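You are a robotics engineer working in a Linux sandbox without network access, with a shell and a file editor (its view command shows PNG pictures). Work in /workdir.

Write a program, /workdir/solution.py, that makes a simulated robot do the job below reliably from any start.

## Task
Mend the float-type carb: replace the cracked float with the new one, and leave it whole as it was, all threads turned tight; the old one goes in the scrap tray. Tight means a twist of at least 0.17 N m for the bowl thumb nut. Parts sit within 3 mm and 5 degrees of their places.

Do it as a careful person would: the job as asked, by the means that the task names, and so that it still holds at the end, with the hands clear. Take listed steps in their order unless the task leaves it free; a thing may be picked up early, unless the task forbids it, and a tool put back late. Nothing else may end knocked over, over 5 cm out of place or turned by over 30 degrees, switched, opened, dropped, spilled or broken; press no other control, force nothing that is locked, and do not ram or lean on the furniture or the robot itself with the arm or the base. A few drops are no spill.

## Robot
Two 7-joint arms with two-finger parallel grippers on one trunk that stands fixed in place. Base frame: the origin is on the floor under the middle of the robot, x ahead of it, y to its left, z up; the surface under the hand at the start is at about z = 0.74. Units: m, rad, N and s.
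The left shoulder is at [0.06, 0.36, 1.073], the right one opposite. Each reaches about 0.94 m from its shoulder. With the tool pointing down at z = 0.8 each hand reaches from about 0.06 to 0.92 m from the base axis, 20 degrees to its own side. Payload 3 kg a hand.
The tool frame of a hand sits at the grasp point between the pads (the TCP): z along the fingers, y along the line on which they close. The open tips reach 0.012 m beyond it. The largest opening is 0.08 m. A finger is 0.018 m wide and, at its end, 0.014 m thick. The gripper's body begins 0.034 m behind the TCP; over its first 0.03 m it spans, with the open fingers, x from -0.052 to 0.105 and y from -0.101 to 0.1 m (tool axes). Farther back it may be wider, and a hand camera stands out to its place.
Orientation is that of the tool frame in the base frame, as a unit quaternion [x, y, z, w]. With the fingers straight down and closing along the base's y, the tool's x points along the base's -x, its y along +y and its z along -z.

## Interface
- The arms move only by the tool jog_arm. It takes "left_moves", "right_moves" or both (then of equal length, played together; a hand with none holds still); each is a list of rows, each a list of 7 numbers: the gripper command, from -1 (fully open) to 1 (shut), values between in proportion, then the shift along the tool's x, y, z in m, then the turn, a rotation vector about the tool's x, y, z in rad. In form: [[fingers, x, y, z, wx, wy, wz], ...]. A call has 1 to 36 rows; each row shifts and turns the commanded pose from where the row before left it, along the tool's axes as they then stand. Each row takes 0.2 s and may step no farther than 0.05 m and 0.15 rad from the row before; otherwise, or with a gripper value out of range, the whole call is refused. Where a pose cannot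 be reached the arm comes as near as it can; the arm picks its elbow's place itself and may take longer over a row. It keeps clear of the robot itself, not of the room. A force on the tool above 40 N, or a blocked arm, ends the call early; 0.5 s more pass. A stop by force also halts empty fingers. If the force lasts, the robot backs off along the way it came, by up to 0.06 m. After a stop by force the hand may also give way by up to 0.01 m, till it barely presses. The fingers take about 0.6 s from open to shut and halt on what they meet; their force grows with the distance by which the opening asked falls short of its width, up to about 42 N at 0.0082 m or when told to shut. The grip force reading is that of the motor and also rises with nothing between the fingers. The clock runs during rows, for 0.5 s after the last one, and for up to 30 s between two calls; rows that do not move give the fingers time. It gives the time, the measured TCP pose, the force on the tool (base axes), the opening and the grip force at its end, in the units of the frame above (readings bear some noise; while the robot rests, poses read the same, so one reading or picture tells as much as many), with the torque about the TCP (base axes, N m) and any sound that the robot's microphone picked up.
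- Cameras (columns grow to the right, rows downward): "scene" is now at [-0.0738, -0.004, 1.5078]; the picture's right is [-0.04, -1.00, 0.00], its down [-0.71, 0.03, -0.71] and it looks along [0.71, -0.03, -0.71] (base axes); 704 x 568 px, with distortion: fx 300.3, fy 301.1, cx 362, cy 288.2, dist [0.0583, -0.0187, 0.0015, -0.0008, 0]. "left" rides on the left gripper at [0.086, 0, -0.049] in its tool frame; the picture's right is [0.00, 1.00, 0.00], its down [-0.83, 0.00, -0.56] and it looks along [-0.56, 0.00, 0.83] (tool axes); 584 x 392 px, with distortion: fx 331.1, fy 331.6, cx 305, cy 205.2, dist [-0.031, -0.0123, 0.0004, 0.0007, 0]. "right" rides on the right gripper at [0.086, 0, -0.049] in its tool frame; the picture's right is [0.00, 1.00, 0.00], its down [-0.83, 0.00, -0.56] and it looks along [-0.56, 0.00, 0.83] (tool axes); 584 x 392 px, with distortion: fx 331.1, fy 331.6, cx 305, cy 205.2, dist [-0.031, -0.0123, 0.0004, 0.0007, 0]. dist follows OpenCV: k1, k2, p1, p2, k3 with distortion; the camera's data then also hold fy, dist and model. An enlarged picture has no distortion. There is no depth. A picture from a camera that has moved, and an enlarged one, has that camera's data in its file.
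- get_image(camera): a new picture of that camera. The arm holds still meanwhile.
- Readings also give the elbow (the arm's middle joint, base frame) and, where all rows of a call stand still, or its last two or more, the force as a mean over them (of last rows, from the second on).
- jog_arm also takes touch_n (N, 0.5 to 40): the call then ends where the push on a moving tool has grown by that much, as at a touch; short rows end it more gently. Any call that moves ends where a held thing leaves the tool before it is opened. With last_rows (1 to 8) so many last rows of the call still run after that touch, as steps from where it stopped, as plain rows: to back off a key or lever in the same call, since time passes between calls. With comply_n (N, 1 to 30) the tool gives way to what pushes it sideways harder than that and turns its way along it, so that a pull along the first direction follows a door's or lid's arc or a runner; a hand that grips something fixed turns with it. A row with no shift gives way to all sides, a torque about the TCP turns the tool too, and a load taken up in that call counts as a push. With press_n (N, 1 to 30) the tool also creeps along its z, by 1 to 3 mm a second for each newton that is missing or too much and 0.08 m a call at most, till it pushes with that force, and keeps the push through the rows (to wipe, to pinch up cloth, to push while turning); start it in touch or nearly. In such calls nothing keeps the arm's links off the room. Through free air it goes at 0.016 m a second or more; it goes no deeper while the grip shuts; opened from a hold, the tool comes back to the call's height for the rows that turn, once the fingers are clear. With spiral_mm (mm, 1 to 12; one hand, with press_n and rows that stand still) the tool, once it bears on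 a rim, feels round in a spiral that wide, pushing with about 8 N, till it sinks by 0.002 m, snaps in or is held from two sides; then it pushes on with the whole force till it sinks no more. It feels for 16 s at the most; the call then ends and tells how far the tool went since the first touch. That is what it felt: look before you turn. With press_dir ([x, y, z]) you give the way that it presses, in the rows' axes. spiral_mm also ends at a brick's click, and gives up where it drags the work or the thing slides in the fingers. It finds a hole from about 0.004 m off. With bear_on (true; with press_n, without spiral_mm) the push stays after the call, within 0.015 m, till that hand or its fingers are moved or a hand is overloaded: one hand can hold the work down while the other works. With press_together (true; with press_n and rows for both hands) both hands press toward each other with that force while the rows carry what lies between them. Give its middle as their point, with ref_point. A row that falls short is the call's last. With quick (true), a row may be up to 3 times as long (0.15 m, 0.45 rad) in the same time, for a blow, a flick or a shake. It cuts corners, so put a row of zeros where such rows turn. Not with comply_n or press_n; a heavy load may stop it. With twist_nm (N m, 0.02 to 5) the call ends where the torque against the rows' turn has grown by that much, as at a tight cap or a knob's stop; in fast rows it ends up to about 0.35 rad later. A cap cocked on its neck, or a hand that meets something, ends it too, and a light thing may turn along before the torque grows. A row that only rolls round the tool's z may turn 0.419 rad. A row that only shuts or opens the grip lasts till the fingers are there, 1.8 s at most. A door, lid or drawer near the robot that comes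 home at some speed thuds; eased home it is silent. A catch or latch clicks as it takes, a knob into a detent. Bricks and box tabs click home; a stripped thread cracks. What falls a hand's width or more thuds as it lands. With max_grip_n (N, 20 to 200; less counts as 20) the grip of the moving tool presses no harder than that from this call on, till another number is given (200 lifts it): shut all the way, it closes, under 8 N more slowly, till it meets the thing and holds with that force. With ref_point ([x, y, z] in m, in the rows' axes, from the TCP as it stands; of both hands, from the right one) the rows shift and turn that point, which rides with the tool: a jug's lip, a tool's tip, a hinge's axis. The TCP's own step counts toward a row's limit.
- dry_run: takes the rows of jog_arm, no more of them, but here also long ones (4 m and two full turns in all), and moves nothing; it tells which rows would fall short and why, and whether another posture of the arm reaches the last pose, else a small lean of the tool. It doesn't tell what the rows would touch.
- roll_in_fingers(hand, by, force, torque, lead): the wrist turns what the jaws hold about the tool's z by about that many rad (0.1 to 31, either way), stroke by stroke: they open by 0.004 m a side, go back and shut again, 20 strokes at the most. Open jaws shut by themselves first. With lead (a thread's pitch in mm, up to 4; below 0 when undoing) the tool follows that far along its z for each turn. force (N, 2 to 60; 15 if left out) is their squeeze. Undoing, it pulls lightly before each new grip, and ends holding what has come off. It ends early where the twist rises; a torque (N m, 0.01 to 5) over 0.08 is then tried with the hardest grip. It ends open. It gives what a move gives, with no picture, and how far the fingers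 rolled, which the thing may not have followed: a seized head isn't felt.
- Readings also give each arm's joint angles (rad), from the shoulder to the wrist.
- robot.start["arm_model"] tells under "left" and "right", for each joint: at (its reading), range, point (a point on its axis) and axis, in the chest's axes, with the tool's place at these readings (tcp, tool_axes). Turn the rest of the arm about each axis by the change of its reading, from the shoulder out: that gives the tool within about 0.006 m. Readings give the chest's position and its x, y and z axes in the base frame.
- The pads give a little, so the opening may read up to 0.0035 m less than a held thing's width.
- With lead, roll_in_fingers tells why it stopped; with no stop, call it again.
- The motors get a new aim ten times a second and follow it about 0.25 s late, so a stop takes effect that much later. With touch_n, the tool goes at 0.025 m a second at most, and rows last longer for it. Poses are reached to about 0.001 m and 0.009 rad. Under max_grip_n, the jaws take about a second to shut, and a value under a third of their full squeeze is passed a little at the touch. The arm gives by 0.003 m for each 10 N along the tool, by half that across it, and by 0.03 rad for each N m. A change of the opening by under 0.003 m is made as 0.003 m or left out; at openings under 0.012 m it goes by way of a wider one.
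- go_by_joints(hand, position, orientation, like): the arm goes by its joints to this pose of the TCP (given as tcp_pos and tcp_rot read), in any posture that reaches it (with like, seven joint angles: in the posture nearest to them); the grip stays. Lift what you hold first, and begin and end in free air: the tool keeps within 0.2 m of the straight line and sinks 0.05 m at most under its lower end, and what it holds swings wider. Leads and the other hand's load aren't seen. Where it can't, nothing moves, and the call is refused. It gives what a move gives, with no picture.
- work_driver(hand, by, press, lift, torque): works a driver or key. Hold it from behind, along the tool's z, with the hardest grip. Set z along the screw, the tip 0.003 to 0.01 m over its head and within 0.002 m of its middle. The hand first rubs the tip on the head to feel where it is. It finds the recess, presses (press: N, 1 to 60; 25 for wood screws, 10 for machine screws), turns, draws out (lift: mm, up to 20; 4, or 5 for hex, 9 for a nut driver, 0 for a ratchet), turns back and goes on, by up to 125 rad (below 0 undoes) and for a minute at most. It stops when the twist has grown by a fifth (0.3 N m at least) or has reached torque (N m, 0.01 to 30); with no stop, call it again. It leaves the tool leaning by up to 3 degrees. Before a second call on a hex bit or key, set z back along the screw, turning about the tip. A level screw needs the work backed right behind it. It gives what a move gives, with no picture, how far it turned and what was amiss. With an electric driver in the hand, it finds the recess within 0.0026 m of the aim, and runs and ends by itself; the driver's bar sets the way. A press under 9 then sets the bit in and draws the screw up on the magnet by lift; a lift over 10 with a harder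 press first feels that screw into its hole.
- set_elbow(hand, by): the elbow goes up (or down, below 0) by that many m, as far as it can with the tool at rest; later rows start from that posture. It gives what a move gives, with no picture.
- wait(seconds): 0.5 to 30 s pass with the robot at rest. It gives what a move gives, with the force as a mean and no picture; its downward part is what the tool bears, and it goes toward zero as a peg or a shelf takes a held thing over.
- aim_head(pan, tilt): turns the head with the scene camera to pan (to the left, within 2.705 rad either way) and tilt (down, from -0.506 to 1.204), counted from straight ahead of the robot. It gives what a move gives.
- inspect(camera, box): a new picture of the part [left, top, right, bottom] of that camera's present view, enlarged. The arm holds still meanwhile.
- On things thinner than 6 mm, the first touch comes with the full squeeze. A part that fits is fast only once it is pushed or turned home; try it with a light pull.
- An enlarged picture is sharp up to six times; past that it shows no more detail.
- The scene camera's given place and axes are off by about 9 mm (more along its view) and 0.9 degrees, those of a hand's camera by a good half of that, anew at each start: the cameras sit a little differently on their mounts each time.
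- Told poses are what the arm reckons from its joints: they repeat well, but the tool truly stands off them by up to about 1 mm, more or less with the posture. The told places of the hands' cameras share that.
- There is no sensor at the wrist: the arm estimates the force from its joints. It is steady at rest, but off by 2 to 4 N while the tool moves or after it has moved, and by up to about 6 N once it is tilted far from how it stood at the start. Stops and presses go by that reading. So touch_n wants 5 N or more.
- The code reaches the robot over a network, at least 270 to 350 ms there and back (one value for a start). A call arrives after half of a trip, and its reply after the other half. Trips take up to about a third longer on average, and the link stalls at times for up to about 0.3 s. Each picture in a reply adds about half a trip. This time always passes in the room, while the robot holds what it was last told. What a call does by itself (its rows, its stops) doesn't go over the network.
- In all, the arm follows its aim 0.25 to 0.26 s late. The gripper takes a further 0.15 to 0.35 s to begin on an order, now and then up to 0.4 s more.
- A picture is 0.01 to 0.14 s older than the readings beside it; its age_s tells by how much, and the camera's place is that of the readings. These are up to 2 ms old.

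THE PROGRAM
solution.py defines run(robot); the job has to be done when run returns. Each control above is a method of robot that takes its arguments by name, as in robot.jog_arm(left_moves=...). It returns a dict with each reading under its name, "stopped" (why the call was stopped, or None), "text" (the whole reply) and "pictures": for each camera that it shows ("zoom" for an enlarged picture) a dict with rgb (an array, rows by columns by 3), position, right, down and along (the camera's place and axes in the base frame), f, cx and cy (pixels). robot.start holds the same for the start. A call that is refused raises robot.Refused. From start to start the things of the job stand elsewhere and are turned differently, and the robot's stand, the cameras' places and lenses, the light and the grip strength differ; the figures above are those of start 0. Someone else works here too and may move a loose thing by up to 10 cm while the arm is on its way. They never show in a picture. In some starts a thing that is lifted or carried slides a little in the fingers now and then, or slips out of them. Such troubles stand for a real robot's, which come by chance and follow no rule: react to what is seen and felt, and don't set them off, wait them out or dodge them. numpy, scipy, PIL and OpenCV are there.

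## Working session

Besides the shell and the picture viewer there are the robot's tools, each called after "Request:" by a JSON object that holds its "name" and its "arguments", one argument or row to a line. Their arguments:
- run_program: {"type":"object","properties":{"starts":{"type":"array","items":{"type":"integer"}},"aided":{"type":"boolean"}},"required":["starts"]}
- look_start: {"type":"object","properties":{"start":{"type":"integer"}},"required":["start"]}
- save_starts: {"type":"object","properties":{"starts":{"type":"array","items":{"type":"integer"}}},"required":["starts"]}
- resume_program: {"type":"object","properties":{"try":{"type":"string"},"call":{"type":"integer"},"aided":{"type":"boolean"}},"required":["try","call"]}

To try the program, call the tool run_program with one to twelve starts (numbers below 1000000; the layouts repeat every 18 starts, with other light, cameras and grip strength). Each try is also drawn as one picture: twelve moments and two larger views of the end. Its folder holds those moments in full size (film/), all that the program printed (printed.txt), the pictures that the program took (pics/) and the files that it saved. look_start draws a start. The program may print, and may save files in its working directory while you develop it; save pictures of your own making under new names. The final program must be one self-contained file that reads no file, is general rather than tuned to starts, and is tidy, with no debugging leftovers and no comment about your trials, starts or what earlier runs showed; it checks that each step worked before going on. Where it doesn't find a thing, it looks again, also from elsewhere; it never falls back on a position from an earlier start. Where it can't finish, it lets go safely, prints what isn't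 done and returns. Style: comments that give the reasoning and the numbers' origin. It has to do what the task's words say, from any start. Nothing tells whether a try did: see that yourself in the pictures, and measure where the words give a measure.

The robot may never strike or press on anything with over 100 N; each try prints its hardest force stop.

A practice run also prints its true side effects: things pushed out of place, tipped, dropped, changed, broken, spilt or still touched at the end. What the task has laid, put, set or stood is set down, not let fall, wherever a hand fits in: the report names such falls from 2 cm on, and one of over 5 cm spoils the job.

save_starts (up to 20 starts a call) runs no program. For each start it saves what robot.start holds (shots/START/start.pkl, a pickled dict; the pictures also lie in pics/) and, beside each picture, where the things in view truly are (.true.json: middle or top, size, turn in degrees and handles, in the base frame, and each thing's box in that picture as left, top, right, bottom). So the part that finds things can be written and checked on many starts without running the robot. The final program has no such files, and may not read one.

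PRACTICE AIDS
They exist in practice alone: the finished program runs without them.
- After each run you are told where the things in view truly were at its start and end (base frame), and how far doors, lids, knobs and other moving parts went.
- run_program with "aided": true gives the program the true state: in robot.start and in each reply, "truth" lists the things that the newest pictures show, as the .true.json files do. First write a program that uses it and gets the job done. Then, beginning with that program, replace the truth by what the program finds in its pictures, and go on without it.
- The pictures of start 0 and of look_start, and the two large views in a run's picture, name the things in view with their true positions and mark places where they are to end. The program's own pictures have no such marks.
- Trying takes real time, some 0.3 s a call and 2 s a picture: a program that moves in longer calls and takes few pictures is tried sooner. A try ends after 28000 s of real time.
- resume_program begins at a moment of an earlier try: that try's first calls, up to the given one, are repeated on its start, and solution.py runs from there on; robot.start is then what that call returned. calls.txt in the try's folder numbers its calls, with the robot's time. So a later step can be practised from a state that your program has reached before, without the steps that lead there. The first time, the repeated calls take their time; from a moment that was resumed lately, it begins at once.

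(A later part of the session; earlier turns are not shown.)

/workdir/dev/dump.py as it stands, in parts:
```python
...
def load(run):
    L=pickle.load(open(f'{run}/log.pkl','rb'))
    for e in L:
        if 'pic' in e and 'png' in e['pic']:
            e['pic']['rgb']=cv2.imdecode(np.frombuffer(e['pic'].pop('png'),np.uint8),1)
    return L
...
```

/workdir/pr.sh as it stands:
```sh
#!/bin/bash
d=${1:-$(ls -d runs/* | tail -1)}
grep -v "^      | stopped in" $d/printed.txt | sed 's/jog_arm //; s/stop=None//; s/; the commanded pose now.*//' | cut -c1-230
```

```bash
cd /workdir; bash pr.sh runs/011_start3 | head -30; python - <<'E'
import pickle
s=pickle.load(open('shots/3/start.pkl','rb'))
print(s['arm_model']['right']); print(s['text'][:2500])
E
```

```text
[3.3]  ->[0.42 0.46 1.08] p=[0.4211 0.4598 1.0799] rv=[0. 0. 0.] F=[-0.2, -1.4, 0.9] T=[0.12, 0.05, 0.07] w=0.08 gf=0.0 
[5.6]  ->[ 0.42 -0.46  1.08] p=[ 0.4193 -0.4606  1.0797] rv=[0.004 0.    0.   ] F=[0.7, 1.8, 1.4] T=[-0.08, 0.11, 0.05] w=0.08 gf=0.2 
[10.6]  ->[ 0.71 -0.02  1.03] p=[ 0.7111 -0.0198  1.0285] rv=[-0.008 -0.002 -0.002] F=[-1.0, 1.6, 2.1] T=[-0.23, -0.11, -0.03] w=0.08 gf=0.0 
[12.4]  ->[0.71 0.02 1.03] p=[0.7099 0.02   1.0294] rv=[-0.002 -0.002 -0.002] F=[0.3, 0.9, 1.8] T=[-0.02, -0.01, 0.0] w=0.08 gf=0.1 
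[14.8]  ->[0.77 0.   0.92] p=[0.7699 0.001  0.9202] rv=[0.004 0.    0.   ] F=[1.2, 1.6, 2.2] T=[-0.11, 0.04, 0.0] w=0.08 gf=0.2 
[16.8]  ->[0.77 0.   0.89] p=[0.7693 0.0005 0.8896] rv=[0.002 0.004 0.002] F=[1.7, 1.2, 1.8] T=[0.05, 0.21, 0.15] w=0.08 gf=0.1 
[20.8]  ->[0.77 0.   0.89] p=[ 0.7712 -0.0004  0.8898] rv=[-0.0022 -0.0067  1.568 ] F=[-0.1, 0.4, 0.4] T=[-0.07, -0.11, 0.1] w=0.08 gf=0.1 
[25.1]  ->[0.77 0.   0.89] p=[ 0.7699 -0.      0.89  ] rv=[0.0062 0.0062 3.1216] F=[0.8, 1.9, 0.6] T=[-0.11, 0.19, 0.07] w=0.08 gf=0.1 
[29.2]  ->[0.77 0.   0.95] p=[ 0.7699 -0.0004  0.9498] rv=[0.     0.     1.5623] F=[0.2, 1.5, 0.9] T=[-0.18, 0.04, 0.05] w=0.08 gf=0.2 
[33.1]  ->[0.73 0.   0.89] p=[0.7294 0.     0.8899] rv=[ 0.002  -0.4953 -0.002 ] F=[0.7, 1.4, 1.3] T=[-0.07, 0.18, 0.04] w=0.08 gf=0.1 
[35.4]  ->[0.72 0.   0.93] p=[0.72   0.0003 0.9296] rv=[-0.002 -0.006  0.008] F=[0.5, 3.1, 1.6] T=[-0.26, 0.02, 0.03] w=0.08 gf=0.1 
[37.5]  ->[ 0.676 -0.009  0.93 ] p=[ 0.6756 -0.0082  0.9301] rv=[ 0.0021 -0.0021 -0.784 ] F=[-1.2, 1.1, 1.6] T=[-0.06, -0.13, 0.03] w=0.06 gf=0.1 
[39.4]  ->[ 0.676 -0.009  0.875] p=[ 0.6766 -0.0096  0.8753] rv=[ 0.0021  0.0041 -0.7777] F=[0.2, 1.9, 2.2] T=[-0.23, -0.02, 0.14] w=0.06 gf=0.1 
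[41.1]  ->[ 0.676 -0.009  0.875] p=[ 0.6765 -0.0089  0.8753] rv=[-0.0062  0.     -0.7714] F=[0.7, 1.1, 2.0] T=[-0.15, 0.02, 0.07] w=0.06 gf=0.1 
[43.0]  ->[ 0.676 -0.009  0.761] p=[ 0.6756 -0.0087  0.7609] rv=[ 0.0041 -0.0041 -0.7796] F=[-0.2, 1.6, 2.3] T=[-0.15, 0.02, 0.16] w=0.06 gf=0.1 
[45.2] grip 0 p=[ 0.6755 -0.0087  0.7608] rv=[ 0.0041 -0.0041 -0.7777] F=[-0.4, 1.6, 2.0] T=[-0.16, 0.01, 0.16] w=0.0388 gf=44.7 
   HELD grip (array([-0.0005,  0.0001,  0.0108]), [0.676, -0.009, 0.75], -5.0, 0) 0.0388
[47.4]  ->[ 0.676 -0.009  0.88 ] p=[ 0.6762 -0.0089  0.88  ] rv=[ 0.0021  0.0041 -0.7777] F=[-0.8, 2.6, 2.1] T=[-0.21, -0.1, -0.03] w=0.0388 gf=45.0 
   HELD up (array([-0.0007,  0.0005,  0.011 ]), [0.677, -0.009, 0.869], -5.0, 0) 0.0388
[50.2]  ->[0.45 0.05 0.88] p=[0.4494 0.0503 0.8791] rv=[-0.006  0.     0.   ] F=[-1.9, 1.2, 1.4] T=[0.0, -0.24, 0.16] w=0.0388 gf=45.1 
   HELD over (array([-0.0016, -0.0002,  0.0111]), [0.451, 0.05, 0.868], 40.0, 0) 0.0388
[52.3]  ->[0.45  0.05  0.775] p=[0.4511 0.0506 0.7762] rv=[ 0.002  0.002 -0.002] F=[0.9, 0.1, 1.8] T=[-0.04, -0.01, 0.0] w=0.0388 gf=44.9 
[54.2]  ->[0.45 0.05 0.75] p=[0.4507 0.0502 0.7607] rv=[ 0.     0.002 -0.002] F=[1.1, 1.6, 2.4] T=[-0.06, 0.05, 0.11] w=0.0388 gf=45.4 stop=stopped in row 1 (right hand): the force on the tool changed by as much as was asked
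[56.0] grip 0.06 p=[0.4507 0.0503 0.7608] rv=[ 0.002  0.002 -0.002] F=[1.1, 1.7, 2.5] T=[-0.07, 0.05, 0.11] w=0.06 gf=0.0 
[57.8]  ->[0.45 0.05 0.9 ] p=[0.4494 0.0495 0.9002] rv=[ 0.002  0.002 -0.002] F=[0.9, 2.5, 1.5] T=[-0.24, 0.14, -0.13] w=0.06 gf=0.0 
   DOWN {'name': 'new float', 'centre': [0.451, 0.05, 0.749], 'size': [0.04, 0.039, 0.019], 'yaw': 40.0, 'tilt': 0, 'foot_top_z': [0.74, 0.759]}
[59.5]  ->[0.451 0.05  0.875] p=[0.451  0.05   0.8747] rv=[-0.002 -0.002  0.004] F=[-0.8, 1.8, 2.4] T=[-0.17, -0.11, 0.11] w=0.06 gf=0.1 
[61.3]  ->[0.451 0.05  0.761] p=[0.4513 0.0501 0.7619] rv=[-0.002 -0.002  0.004] F=[-1.0, 1.0, 1.2] T=[-0.02, -0.16, 0.05] w=0.06 gf=0.0 
[63.2] grip 0 p=[0.4512 0.0498 0.7617] rv=[-0.002 -0.002 -0.002] F=[-0.8, 0.9, 0.8] T=[-0.04, -0.11, 0.06] w=0.0388 gf=44.6 
   HELD grip (array([-0.0008,  0.0002,  0.0117]), [0.452, 0.05, 0.75], 40.0, 0) 0.0388
{'at': [0.12409, -0.11013, 0.09791, 2.17869, 0.01204, 1.07373, 0.21555], 'range': [[-2.86234, 2.86234], [-1.72788, 1.72788], [-2.86234, 2.86234], [0.10472, 3.03687], [-2.86234, 2.86234], [-0.57596, 3.12414], [-3.64774, 2.07694]], 'point': [[0.06, -0.36, 0.0], [0.06, -0.36, 0.0], [0.0255, -0.3643, 0.3141], [0.1055, -0.3462, 0.3231], [0.4733, -0.2647, 0.2121], [0.4733, -0.2647, 0.2121], [0.5592, -0.2459, 0.105]], 'axis': [[0.0, 0.0, 1.0], [-0.1237, 0.9923, 0.0], [-0.1091, -0.0136, 0.9939], [-0.2195, 0.9755, -0.0107], [0.8581, 0.1878, -0.4778], [-0.2139, 0.9769, -0.0002], [-0.0011, -0.0004, -1.0]], 'slides': [False, False, False, False, False, False, False], 'tcp': [0.559, -0.2459, 0.005], 'tool_axes': [[-1.0, 0.0, 0.0011], [0.0, 1.0, -0.0004], [-0.0011, -0.0004, -1.0]]}
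t: 0.0
left_tcp_pos: [0.5677, 0.1805, 1.1304]
left_tcp_rot: [0.0, 1.0, 0.0, 0.0]
left_wrist_force: [0.0, 0.0, 0.0]
left_torque: [0.0, 0.0, 0.0]
left_gripper_width: 0.08
left_gripper_force: 0.0
left_joint angles: [0.246, -0.065, 0.091, 1.991, 0.007, 1.216, 0.335]
left_elbow: [0.1181, 0.338, 1.3938]
right_tcp_pos: [0.5591, -0.2458, 1.0781]
right_tcp_rot: [0.0, 1.0, 0.0, -0.001]
right_wrist_force: [0.0, 0.0, 0.0]
right_torque: [0.0, 0.0, 0.0]
right_gripper_width: 0.08
right_gripper_force: 0.0
right_joint angles: [0.124, -0.11, 0.098, 2.178, 0.012, 1.073, 0.216]
right_elbow: [0.1049, -0.3462, 1.3961]
chest position: [0.0001, 0.0001, 1.073]
chest axes: [[1.0, -0.0002, 0.0], [0.0002, 1.0, 0.0], [0.0, 0.0, 1.0]]
head pan, tilt: [-0.073, 0.733]
```

```bash
cd /workdir; cat > dev/v1.py <<'E'
import cv2, numpy as np
from scipy.optimize import least_squares
from scipy.spatial.transform import Rotation as Rot
UP=np.array([0,0,1.])
class View:
    def __init__(s,pic,tool=None,mount=None):
        s.pic=pic; s.tool=tool
        s.image=pic['rgb'].astype(np.float32)
        s.focal=np.array([pic['f'],pic.get('fy',pic['f'])]); s.mid=np.array([pic['cx'],pic['cy']])
        s.dist=pic.get('dist',[0]*5)
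        s.place(mount)
    def place(s,mount):
        p=s.pic
        s.eye=np.array(p['position'],float); s.axes=np.array([p['right'],p['down'],p['along']],float).T
        if mount is not None:
            s.eye=s.eye+s.tool.apply(mount[:3]); s.axes=Rot.from_rotvec(s.tool.apply(mount[3:])).as_matrix()@s.axes
    def project(s,P):
        c=(P-s.eye)@s.axes
        xy=c[...,:2]/np.maximum(c[...,2:],1e-3)
        xy=np.clip(xy,-1.6,1.6)
        x,y=xy[...,0],xy[...,1]; r2=x*x+y*y; k1,k2,p1,p2,k3=s.dist
        k=1+r2*(k1+r2*(k2+r2*k3))
        return np.stack([x*k+2*p1*x*y+p2*(r2+2*x*x),y*k+p1*(r2+2*y*y)+2*p2*x*y],-1)*s.focal+s.mid
    def sample(s,uv,image=None):
        uv=(uv-OFF).astype(np.float32)
        return cv2.remap(s.image if image is None else image,uv[...,0],uv[...,1],cv2.INTER_LINEAR,borderMode=cv2.BORDER_REPLICATE)
    def inside(s,uv,margin=1):
        h,w=s.image.shape[:2]
        return (uv[...,0]>margin)&(uv[...,0]<w-1-margin)&(uv[...,1]>margin)&(uv[...,1]<h-1-margin)
OFF=0.5
def grid(centre,half,step):
    a=np.arange(-half,half+step/2,step)
    return np.stack(np.meshgrid(centre[0]+a,centre[1]+a,indexing='ij'),-1)
def at(xy,z): return np.concatenate([xy,np.full(np.shape(xy)[:-1]+(1,),z)],-1)
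def ring_score(view,G,z,r,step):
    uv=view.project(at(G,z)); I=cv2.GaussianBlur(view.sample(uv),(0,0),1.0)
    gx,gy=np.gradient(I,axis=(0,1))
    mag=(gx*gx+gy*gy).sum(-1); ok=view.inside(uv)
    eps=4*np.median(mag[ok])+1 if ok.any() else 1
    c=((gx+1j*gy)**2).sum(-1)/(mag+eps)*ok
    n=int(r/step)+2; a=np.arange(-n,n+1); d=a[:,None]+1j*a[None,:]
    k=np.maximum(0,1-abs(abs(d)-r/step)); k=k/k.sum()*np.exp(2j*np.angle(d))
    return sum(cv2.filter2D(f(c).astype(np.float32),-1,f(k).astype(np.float32),borderType=cv2.BORDER_CONSTANT) for f in (np.real,np.imag))
# profile: (r, z, sharp)
MM=1e-3
def prof(*v): return np.array([(r*MM,z*MM,s) for r,z,s in v])
NUT=prof((11.6,0,1),(11.6,14,1),(3.0,14,1))
WASHER=prof((10,0,1),(10,4,1),(3.3,4,1))
BOWL=prof((26.75,0,1),(26.75,31,0),(26.2,33,0),(24.75,34.5,0),(22.75,35,0))
FLOAT=prof((20,1.5,0),(20,17.5,0),(18.5,19,0),(8,19,2),(6.5,17.5,1))
def outline(profile,eye,step=0.0006):
    """eye in the part's frame; returns points, tangents"""
    rz=profile[:,:2]; d=np.diff(rz,axis=0); N=np.c_[d[:,1],-d[:,0]]/np.linalg.norm(d,axis=1)[:,None]
    N=np.r_[[[0,-1]],N,[[0,1]] if profile[-1,2]==0 else [[-1,0]]]
    Ps,Ts=[],[]
    for i,(r,z,sharp) in enumerate(profile):
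        if sharp==2: continue
        a=np.linspace(0,2*np.pi,max(40,int(2*np.pi*r/0.0012)),endpoint=False)
        e=np.c_[np.cos(a),np.sin(a),0*a]; P=r*e+z*UP; v=eye-P
        f=[n[0]*(v*e).sum(1)+n[1]*v[:,2]>0 for n in N[i:i+2]]
        ok=(f[0]|f[1]) if sharp else (f[0]^f[1])
        Ps.append(P[ok]); Ts.append(np.cross(UP,e[ok]))
    r=profile[0,0]; D=np.hypot(*eye[:2])
    if D>r*1.2:
        for sg in(-1,1):
            a=np.arctan2(eye[1],eye[0])+sg*np.arccos(r/D)
            z=np.arange(profile[0,1]+0.001,profile[1,1],0.0012)
            Ps.append(np.c_[r*np.cos(a)+0*z,r*np.sin(a)+0*z,z]); Ts.append(np.tile(UP,(len(z),1)))
    return np.concatenate(Ps),np.concatenate(Ts)
def fit(view,profile,pos,sigma,reach=0.0015,R=None,dbg=None):
    """pos: middle of the part's foot. sigma: prior spread of x,y,z,rx,ry in R's axes"""
    R=Rot.identity() if R is None else R
    sigma=np.array(sigma,float); q=np.zeros(5); pos=np.array(pos,float)
    top=profile[:,1].max()*UP
    def world(q,P): return pos+R.apply(q[:3]+top+Rot.from_rotvec([q[3],q[4],0]).apply(P-top))
    px=view.focal[0]/((pos+top-view.eye)@view.axes[:,2])
    img=cv2.GaussianBlur(view.image,(0,0),max(0.7,px*0.00012))
    P,T=outline(profile,R.inv().apply(view.eye-pos))
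    for span in (reach,reach*0.6,0.0006,0.0004,0.0004):
        uv=view.project(world(q,P)); t=view.project(world(q,P+1e-4*T))-uv
        n=np.c_[-t[:,1],t[:,0]]/np.linalg.norm(t,axis=1)[:,None]
        J=np.stack([((view.project(world(q+1e-5*e,P))-uv)*n).sum(1)/1e-5 for e in np.eye(5)],1)
        w=max(span*px,2.0); s=np.arange(-np.ceil(w)-1,np.ceil(w)+1.1,0.5)
        g=np.linalg.norm(np.gradient(view.sample(uv[:,None]+s[:,None]*n[:,None],img),axis=1),axis=2)*2
        peak=(g[:,1:-1]>=g[:,:-2])&(g[:,1:-1]>g[:,2:])
        val=peak*np.sqrt(g[:,1:-1])*np.exp(-0.5*(s[1:-1]/w)**2)
        k=val.argmax(1)+1; i=np.arange(len(P))
        a,b,c=g[i,k-1],g[i,k],g[i,k+1]
        off=s[k]+0.25*(a-c)/np.minimum(a-2*b+c,-1e-6)
        seen=view.inside(uv,3)
        w0=seen*(val.max(1)>0)*b**2/(b**2+9)
        dq=np.zeros(5)
        for scale in np.geomspace(w,max(0.7,px*0.00015),6):
            res=off-J@dq; W=w0/(1+(res/scale)**2)**2
            H=J.T@(W[:,None]*J)/9+np.diag(sigma**-2)
            dq=np.linalg.solve(H,J.T@(W*off)/9-q/sigma**2)
        q=q+dq
    res=off-J@dq
    good=(w0*(abs(res)<max(1.0,px*0.0003))).sum()/max(seen.sum(),1)
    if dbg is not None: dbg.append((view.project(world(q,P)),W))
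    return world(q,np.zeros((1,3)))[0],q[3:],good
def draw(view,dbg):
    im=cv2.resize(view.pic['rgb'],None,fx=2,fy=2,interpolation=cv2.INTER_CUBIC).copy()
    for uv,W in dbg:
        for p,w in zip(uv,W): cv2.circle(im,tuple(int(v) for v in np.round((p-OFF+0.5)*2-0.5)),1,(0,255,0) if w>0.3 else (255,0,255),-1)
    return im
E
cat > dev/t1.py <<'E'
import sys; sys.path.insert(0,'dev')
from v1 import *; from dump import load
from PIL import Image
np.set_printoptions(precision=2,suppress=True,linewidth=200)
ims=[]
for st in (1,3,5,7,10,11):
    L=load(f'runs/011_start{st}'); obs=[]
    C=np.array([t['centre'] for e in L for t in e['truth'] if t['name']=='float bowl'][0][:2])
    for e in L:
        if not e['tag'].startswith('cal') or e['tag']=='cal5': continue
        v=View(e['pic'],Rot.from_quat(e['read'][e['cam']+'_tcp_rot']))
        G=grid(C,0.035,0.0005)
        S=ring_score(v,G,0.854,0.0116,0.0005)+ring_score(v,G,0.854,0.003,0.0005)
        k=np.unravel_index(S.argmax(),S.shape); dbg=[]
        p,_,good=fit(v,NUT,[*G[k],0.840],[.003,.003,.005,1e-5,1e-5],dbg=dbg)
        print(st,e['tag'],round(float(S.max()),2),(G[k]-C)*1e3,(p-[*C,0.84])*1e3,round(good,2))
        obs.append((v,(p+0.014*UP-v.eye)@v.axes))
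        im=draw(v,dbg); u=(v.project(p+0.010*UP)*2).astype(int); im=np.pad(im,((200,200),(200,200),(0,0)))
        ims.append(im[u[1]+20:u[1]+380,u[0]+20:u[0]+380])
    def res(x):
        out=[x[:3]/0.005,x[3:6]/0.01]
        for v,c in obs:
            v.place(x[:6]); m=(np.array([*x[6:],0.854])-v.eye)@v.axes
            out.append([*(m[:2]/m[2]-c[:2]/c[2])*m[2]/1e-4,(m[2]-c[2])/1e-3])
        return np.concatenate(out)
    r=least_squares(res,np.r_[np.zeros(6),C],x_scale=1e-3)
    print('  mount mm',r.x[:3]*1e3,'deg',np.degrees(r.x[3:6]),'C',(r.x[6:]-C)*1e3,'\n  res',r.fun[6:])
Image.fromarray(np.vstack([np.hstack(ims[i*5:i*5+5]) for i in range(6)])).save('pics/m.png')
E
python dev/t1.py
```

```text
1 cal0 1.38 [ 3.5 -1.5] [ 4.15 -1.6   0.1 ] 0.74
1 cal1 1.36 [ 3.  -1.5] [ 2.91 -1.43  0.68] 0.76
1 cal2 1.88 [1.  3.5] [1.39 3.41 0.11] 0.69
1 cal3 1.39 [-2.5  1. ] [-2.53  1.08  0.56] 0.77
1 cal4 1.76 [1.5 4. ] [1.57 3.47 1.11] 0.68
  mount mm [ 1.73  1.04 -1.13] deg [-0.14  0.96  0.01] C [ 0.19 -0.21] 
  res [ 1.08 -0.69 -0.38 -0.03  0.7   0.51 -0.56 -1.4  -0.47  0.04  1.42  0.4  -0.53 -0.04  0.88]
3 cal0 1.21 [0.5 2.5] [-0.11  2.65  1.75] 0.4
3 cal1 1.13 [3.  2.5] [2.06 2.67 0.72] 0.46
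3 cal2 1.21 [-2.5  3.5] [-2.53  1.66  3.09] 0.45
3 cal3 1.1 [-4.5 -1.5] [-1.54 -1.24  2.88] 0.41
3 cal4 1.58 [-3.  0.] [-3.09 -1.11  2.86] 0.41
  mount mm [ 4.58 -1.38  6.47] deg [ 0.39 -2.48 -0.03] C [-0.73  0.66] 
  res [ 1.03 -1.13 -1.26 -0.78  2.36 -2.54  0.86 -3.19  0.46 -0.52  0.37  0.38 -0.61  1.55  0.32]
5 cal0 1.46 [-2.5 -2.5] [-4.22 -2.6   2.21] 0.69
5 cal1 1.37 [-2.  -2.5] [-3.83 -2.46  2.11] 0.63
5 cal2 1.83 [ 2.5 -1. ] [ 2.55 -4.34  2.99] 0.64
5 cal3 1.58 [1.5 3. ] [3.84 3.2  2.27] 0.68
5 cal4 1.71 [ 2.5 -2.5] [ 2.56 -4.38  3.56] 0.58
  mount mm [-4.34  2.81  2.49] deg [-0.05  0.07  0.03] C [-0.22  0.35] 
  res [ 0.77  0.45 -0.41 -0.46 -1.31 -0.73 -0.58  0.71  0.57  0.67  0.44 -0.38 -0.38 -0.28  1.11]
7 cal0 1.21 [-5.5  1.5] [-2.65  1.48 -3.92] 0.5
7 cal1 0.93 [-9.5  1.5] [-3.93  1.51 -5.62] 0.42
7 cal2 1.19 [-2.  -9.5] [-2.06 -6.81 -3.4 ] 0.41
7 cal3 0.84 [10.5 -2. ] [ 6.62 -1.91 -3.37] 0.39
7 cal4 1.63 [-0.5 -4. ] [-0.83 -2.1  -3.66] 0.63
  mount mm [-10.7   -3.04  -9.53] deg [-0.62  3.62 -0.12] C [ 0.34 -0.26] 
  res [-1.63 -5.06  0.52  1.63  0.97 -1.21 -4.78  3.21  1.94  3.63 -0.07  1.8   1.14  1.01  1.12]
10 cal0 1.33 [-13.   1.] [-13.13   0.93   0.58] 0.73
10 cal1 1.41 [-14.    1.5] [-14.23   1.29   1.03] 0.78
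10 cal2 1.4 [ 0.  12.5] [-0.01 13.37  1.04] 0.74
10 cal3 1.4 [12. -1.] [12.26 -1.12  1.03] 0.77
10 cal4 1.1 [ 0.  11.5] [-0.1  11.77  0.74] 0.64
  mount mm [-14.43  -1.55  -0.81] deg [-0.27  1.08  0.04] C [-0.97 -0.07] 
  res [ 0.44 -0.98 -0.11 -0.31 -0.11  0.57  0.91  1.35  0.62 -0.91 -0.21  0.55 -0.14  0.01  0.18]
11 cal0 1.49 [ 3.  -0.5] [ 1.95 -0.53  1.59] 0.62
11 cal1 1.49 [ 4.  -0.5] [ 2.03 -0.41  2.21] 0.58
11 cal2 1.39 [-0.5 -5. ] [-0.53 -2.6   2.2 ] 0.61
11 cal3 1.55 [-5.5 -0.5] [-2.67 -0.49  2.64] 0.64
11 cal4 1.33 [-0.5 -4.5] [-0.4  -2.81  2.49] 0.67
  mount mm [2.09 0.14 2.23] deg [0.1  0.08 0.01] C [-0.61 -0.47] 
  res [ 1.2   2.38 -0.81 -0.44 -1.92 -0.37 -0.63  1.74 -0.09  0.48 -1.11  0.31 -0.61 -1.1   0.07]
```

View /workdir/pics/m.png

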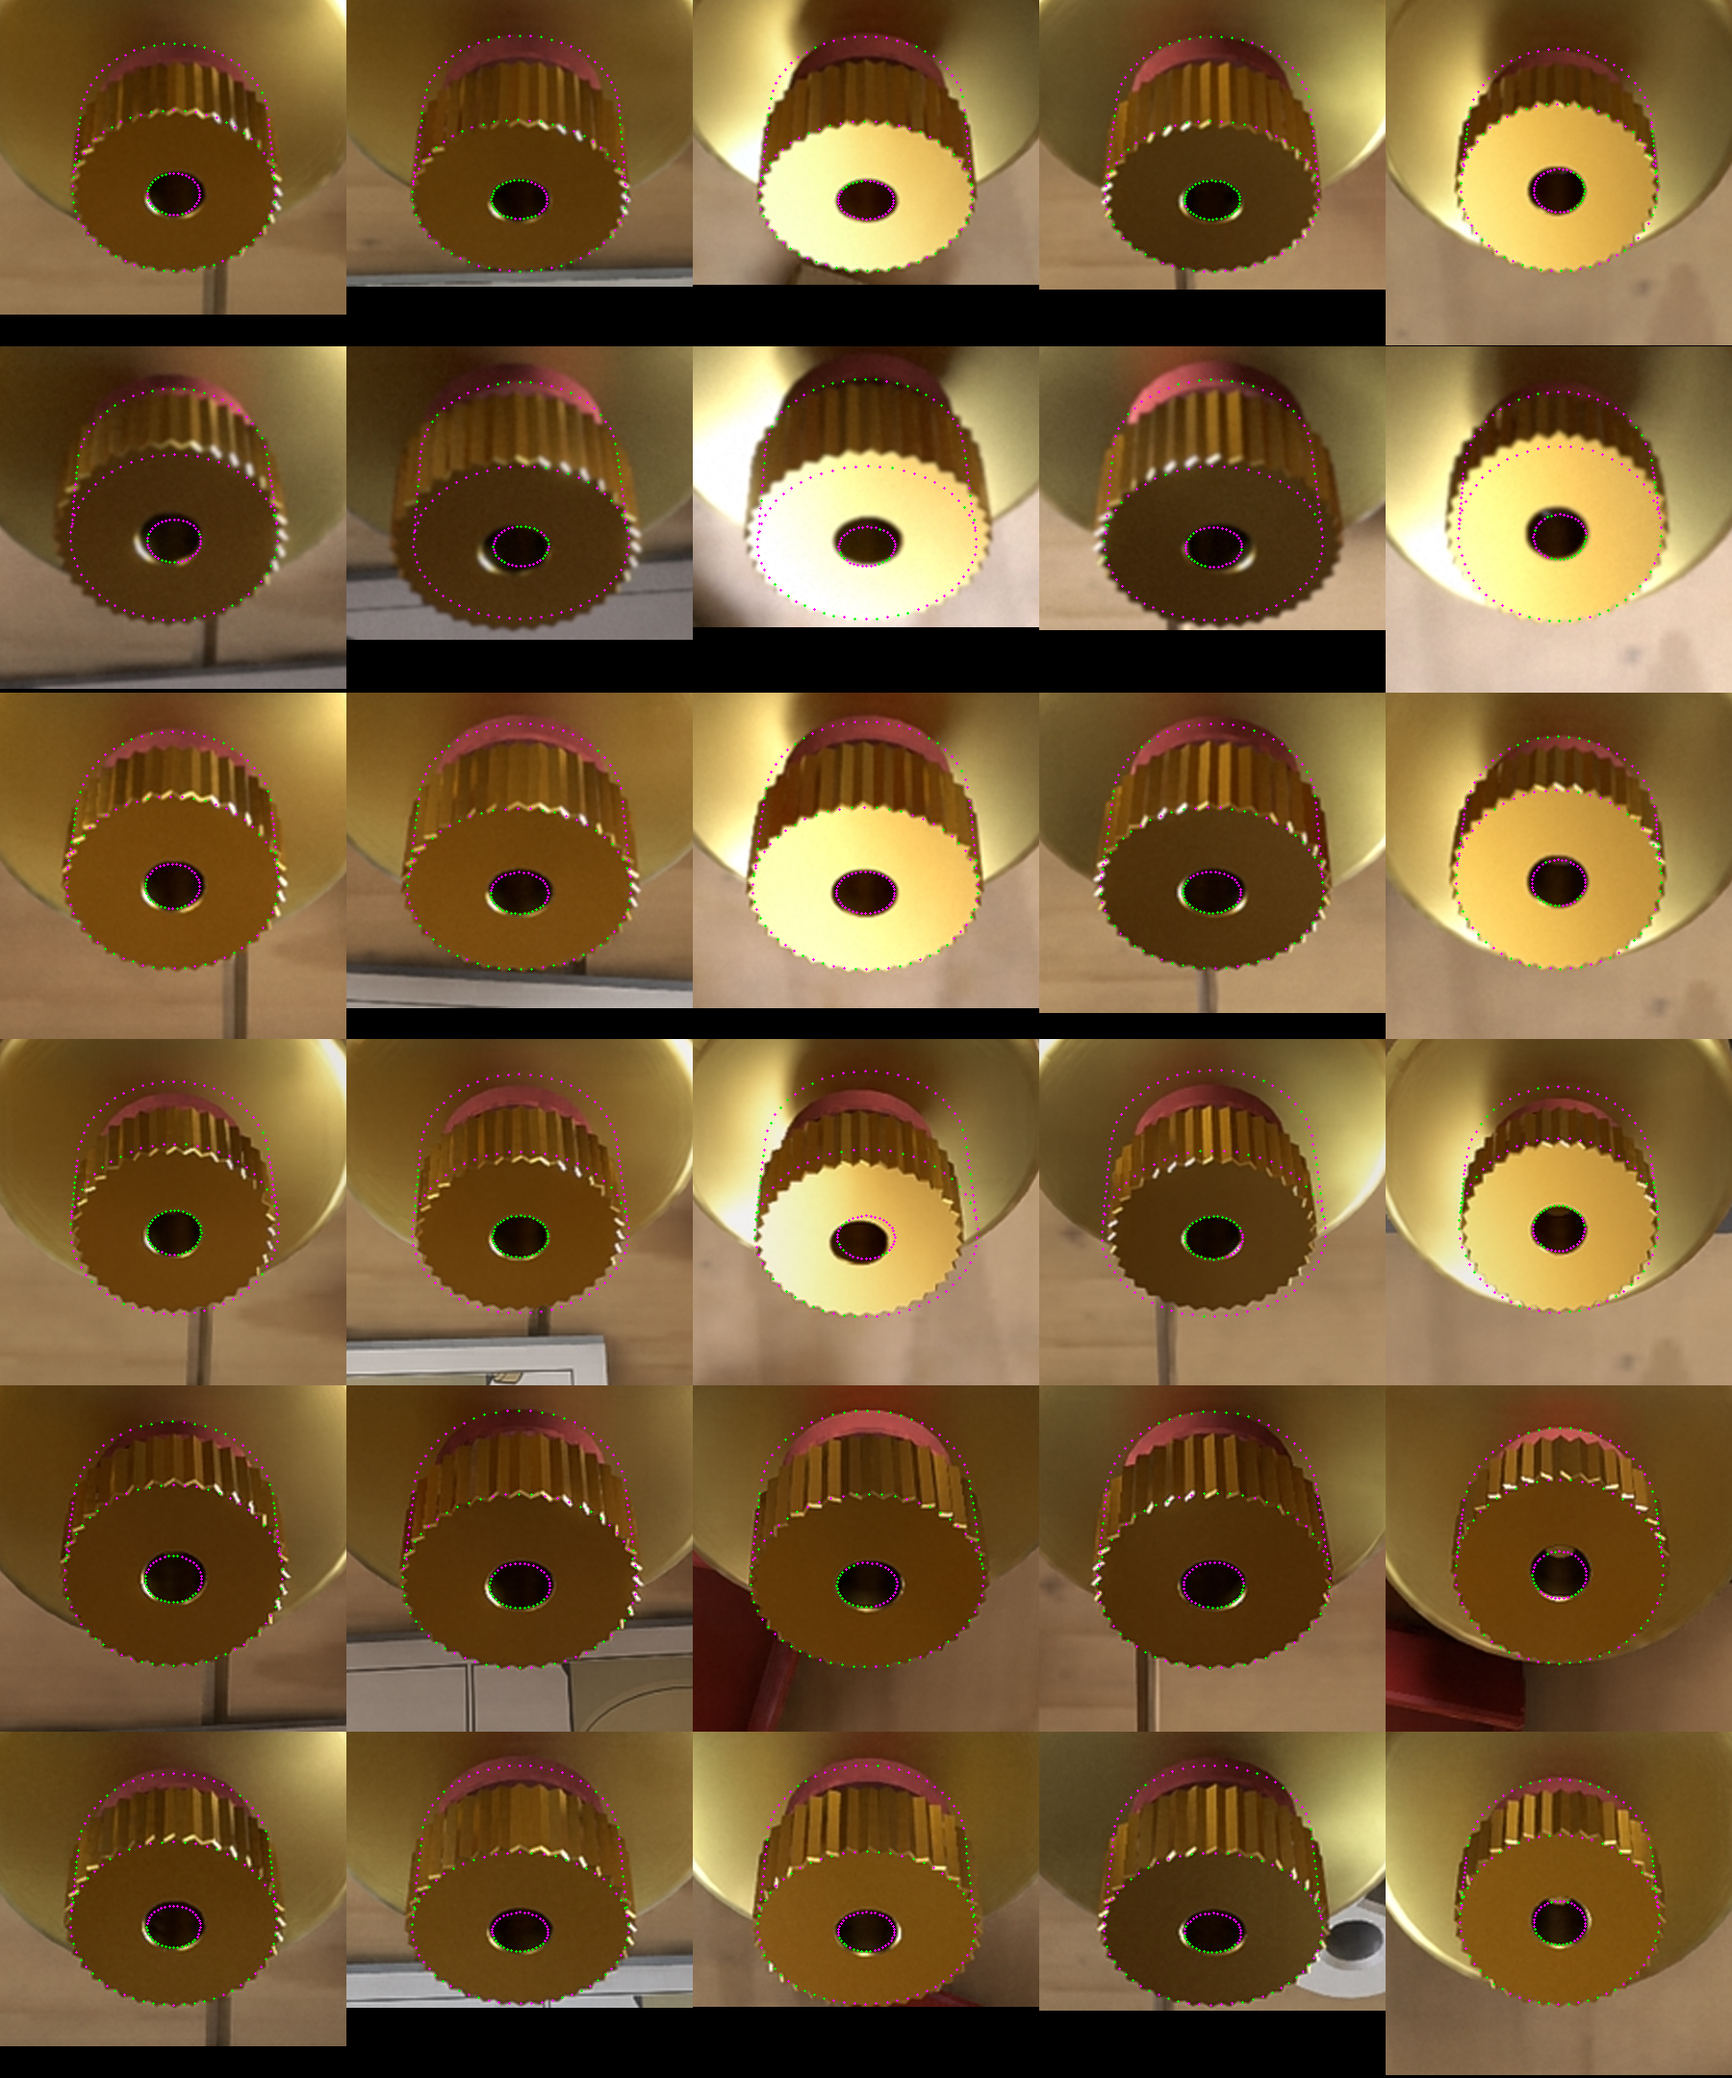

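```bash
cd /workdir; cat > dev/t2.py <<'E'
import sys,pickle; sys.path.insert(0,'dev')
from v1 import *; from dump import load
from PIL import Image
import matplotlib; matplotlib.use('Agg'); import matplotlib.pyplot as plt
np.set_printoptions(precision=2,suppress=True,linewidth=200)
print(pickle.load(open('shots/3/start.pkl','rb'))['arm_model']['left']['range'])
for st in (3,11):
    for e in load(f'runs/011_start{st}'):
        if e['tag'] in('cal1','cal2','cal3'): print(st,e['cam'],e['tag'],e['read'][e['cam']+'_joint angles'],[l for l in e['read']['text'].split('\n') if 'allow' in l and e['cam'] in l])
E
python dev/t2.py
```

```text
Traceback (most recent call last):
  File "/workdir/dev/t2.py", line 4, in <module>
    import matplotlib; matplotlib.use('Agg'); import matplotlib.pyplot as plt
    ^^^^^^^^^^^^^^^^^
ModuleNotFoundError: No module named 'matplotlib'
```

```bash
cd /workdir; sed -i '/matplotlib/d' dev/t2.py; python dev/t2.py
```

```text
[[-2.86234, 2.86234], [-1.72788, 1.72788], [-2.86234, 2.86234], [0.10472, 3.03687], [-2.86234, 2.86234], [-0.57596, 3.12414], [-3.64774, 2.07694]]
3 right cal1 [0.396, 1.096, 0.155, 0.817, -0.143, 1.241, 0.515] ["right joints allow a turn about the tool's z of: [1.571, -4.363]"]
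3 right cal2 [0.307, 1.114, 0.347, 0.819, -0.328, 1.244, -0.995] ["right joints allow a turn about the tool's z of: [3.142, -2.793]"]
3 right cal3 [0.244, 1.157, 0.518, 0.785, -0.492, 1.293, -2.505] ["right joints allow a turn about the tool's z of: [4.712, -1.222]"]
11 left cal1 [0.244, 0.702, 0.162, 1.525, -0.131, 0.927, 0.447] ["left joints allow a turn about the tool's z of: [4.538, -2.094]"]
11 left cal2 [0.037, 0.744, 0.428, 1.515, -0.353, 0.96, -0.998] ["left joints allow a turn about the tool's z of: [2.967, -3.665]"]
11 left cal3 [-0.143, 0.829, 0.675, 1.496, -0.572, 1.025, -2.44] ["left joints allow a turn about the tool's z of: [1.396, -5.061]"]
```

```bash
cd /workdir; cat > dev/t2.py <<'E'
import sys,pickle,time; sys.path.insert(0,'dev')
from v1 import *; from dump import load
from PIL import Image
np.set_printoptions(precision=2,suppress=True,linewidth=200)
def calib(L,C):
    obs=[]
    for e in L:
        if not e['tag'].startswith('cal') or e['tag']=='cal5': continue
        v=View(e['pic'],Rot.from_quat(e['read'][e['cam']+'_tcp_rot']))
        G=grid(C,0.04,0.0005); best=(-9,)
        for z in 0.854+np.arange(-0.015,0.016,0.003):
            S=ring_score(v,G,z,0.0116,0.0005)+ring_score(v,G,z,0.0032,0.0005)
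            if S.max()>best[0]: best=(S.max(),[*G[np.unravel_index(S.argmax(),S.shape)],z-0.014])
        p,_,good=fit(v,NUT,best[1],[.003,.003,.005,1e-5,1e-5],reach=0.001)
        obs.append((v,(p+0.014*UP-v.eye)@v.axes))
    def res(x):
        out=[x[:3]/0.005,x[3:6]/0.01]
        for v,c in obs:
            v.place(x[:6]); m=(np.array([*x[6:],0.854])-v.eye)@v.axes
            out.append([*(m[:2]/m[2]-c[:2]/c[2])*m[2]/1e-4,(m[2]-c[2])/1e-3])
        return np.concatenate(out)
    r=least_squares(res,np.r_[np.zeros(6),C],x_scale=1e-3)
    print('  mount mm',r.x[:3]*1e3,'deg',np.degrees(r.x[3:6]),'C',(r.x[6:]-C)*1e3,'\n  res',r.fun[6:])
    return r.x[:6]
def stereo(a,b):
    # common axes: x along the baseline
    x=b.eye-a.eye; base=np.linalg.norm(x); x/=base
    y=np.cross(a.axes[:,2],x); y/=np.linalg.norm(y); A=np.c_[x,y,np.cross(x,y)]
    f=330; u,v=np.meshgrid(np.arange(-300-128,300),np.arange(-205,190)); rays=np.stack([u/f,v/f,0*u+1],-1)@A.T
    uv=[w.project(w.eye+rays) for w in(a,b)]
    im=[w.sample(q,w.pic['rgb']) for w,q in zip((a,b),uv)]
    d=cv2.StereoSGBM_create(16,112,7,P1=1200,P2=4800,disp12MaxDiff=1,uniquenessRatio=10,speckleWindowSize=120,speckleRange=2,mode=cv2.STEREO_SGBM_MODE_HH).compute(*im)/16
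    ok=(d>16)&a.inside(uv[0])
    P=a.eye+rays*(f*base/np.maximum(d,1))[...,None]
    ok&=b.inside(b.project(P))
    return P,ok,im[0]
if __name__=='__main__':
  NUT[:]=prof((11.6,4,1),(11.6,14,1),(3.2,14,1))
  ims=[];M={}
  for st in (1,3,5,7,10,11):
    L=load(f'runs/011_start{st}')
    C=np.array([t['centre'] for e in L for t in e['truth'] if t['name']=='float bowl'][0][:2])
    m=calib(L,C); M[st]=m
    a,b=[View(e['pic'],Rot.from_quat(e['read'][e['cam']+'_tcp_rot']),m) for e in L[2:4]]
    t=time.time(); P,ok,im=stereo(a,b); print(time.time()-t,np.median(P[ok][:,2]))
    col=cv2.applyColorMap(np.clip((P[...,2]-0.72)/0.2*255,0,255).astype(np.uint8),cv2.COLORMAP_TURBO)[...,::-1]*ok[...,None]
    ims.append(np.hstack([im[:,128:],col[:,128:]]).astype(np.uint8))
  pickle.dump(M,open('dev/mounts.pkl','wb'))
  im=np.vstack([np.hstack(ims[i*2:i*2+2]) for i in range(3)]); Image.fromarray(im).resize((1800,int(im.shape[0]*.75))).save('pics/m.png')
E
python dev/t2.py
```

```text
  mount mm [ 6.19  0.76 -1.65] deg [-0.36 -0.29  0.07] C [ 0.21 -0.09] 
  res [-0.98  0.01 -0.41  1.45  0.52 -1.52 -0.78 -1.37  1.31 -0.27  0.82 -1.94  0.58  0.    2.18]
0.2546110153198242 0.742458876497587
  mount mm [-5.12 -1.46  8.6 ] deg [ 0.23 -0.03  0.03] C [-0.6   0.12] 
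  res [-0.78 -0.04 -2.29  0.42  0.47 -0.73  0.13  0.03  1.9  -0.13 -0.46 -0.43  0.35 -0.    2.12]
0.19619512557983398 0.7508182800824643
  mount mm [-4.68  2.38  2.88] deg [-0.17  0.   -0.06] C [-0.13  0.39] 
  res [ 0.11  0.43 -1.34 -0.36 -0.1  -0.17  0.44  0.14  1.81 -0.18 -0.15 -2.43 -0.   -0.31  2.52]
0.14902496337890625 0.7429016240641458
  mount mm [  1.58  -2.37 -14.25] deg [-0.37  0.73  0.03] C [ 0.46 -0.11] 
  res [-1.01 -2.04  0.49  0.58  1.93 -0.6  -0.43  0.12  0.66  0.22 -0.48 -1.24  0.63  0.49  1.74]
0.19260644912719727 0.739102760927248
  mount mm [-14.19  -1.57  -0.3 ] deg [-0.26  0.78  0.05] C [-0.92  0.  ] 
  res [ 0.59 -0.35 -0.45 -0.18  0.61 -1.35 -0.22  0.73 -0.72  0.04 -0.42 -1.07 -0.23 -0.53  5.87]
0.13921380043029785 0.7378635233581399
  mount mm [-0.61 -0.04  2.91] deg [0.04 0.68 0.02] C [-0.67 -0.45] 
  res [ 0.73  2.1  -0.71 -0.33 -1.43 -1.84 -0.56  1.11  1.86  0.52 -0.38 -2.4  -0.36 -1.41  3.63]
0.14202570915222168 0.7436239356683558
```

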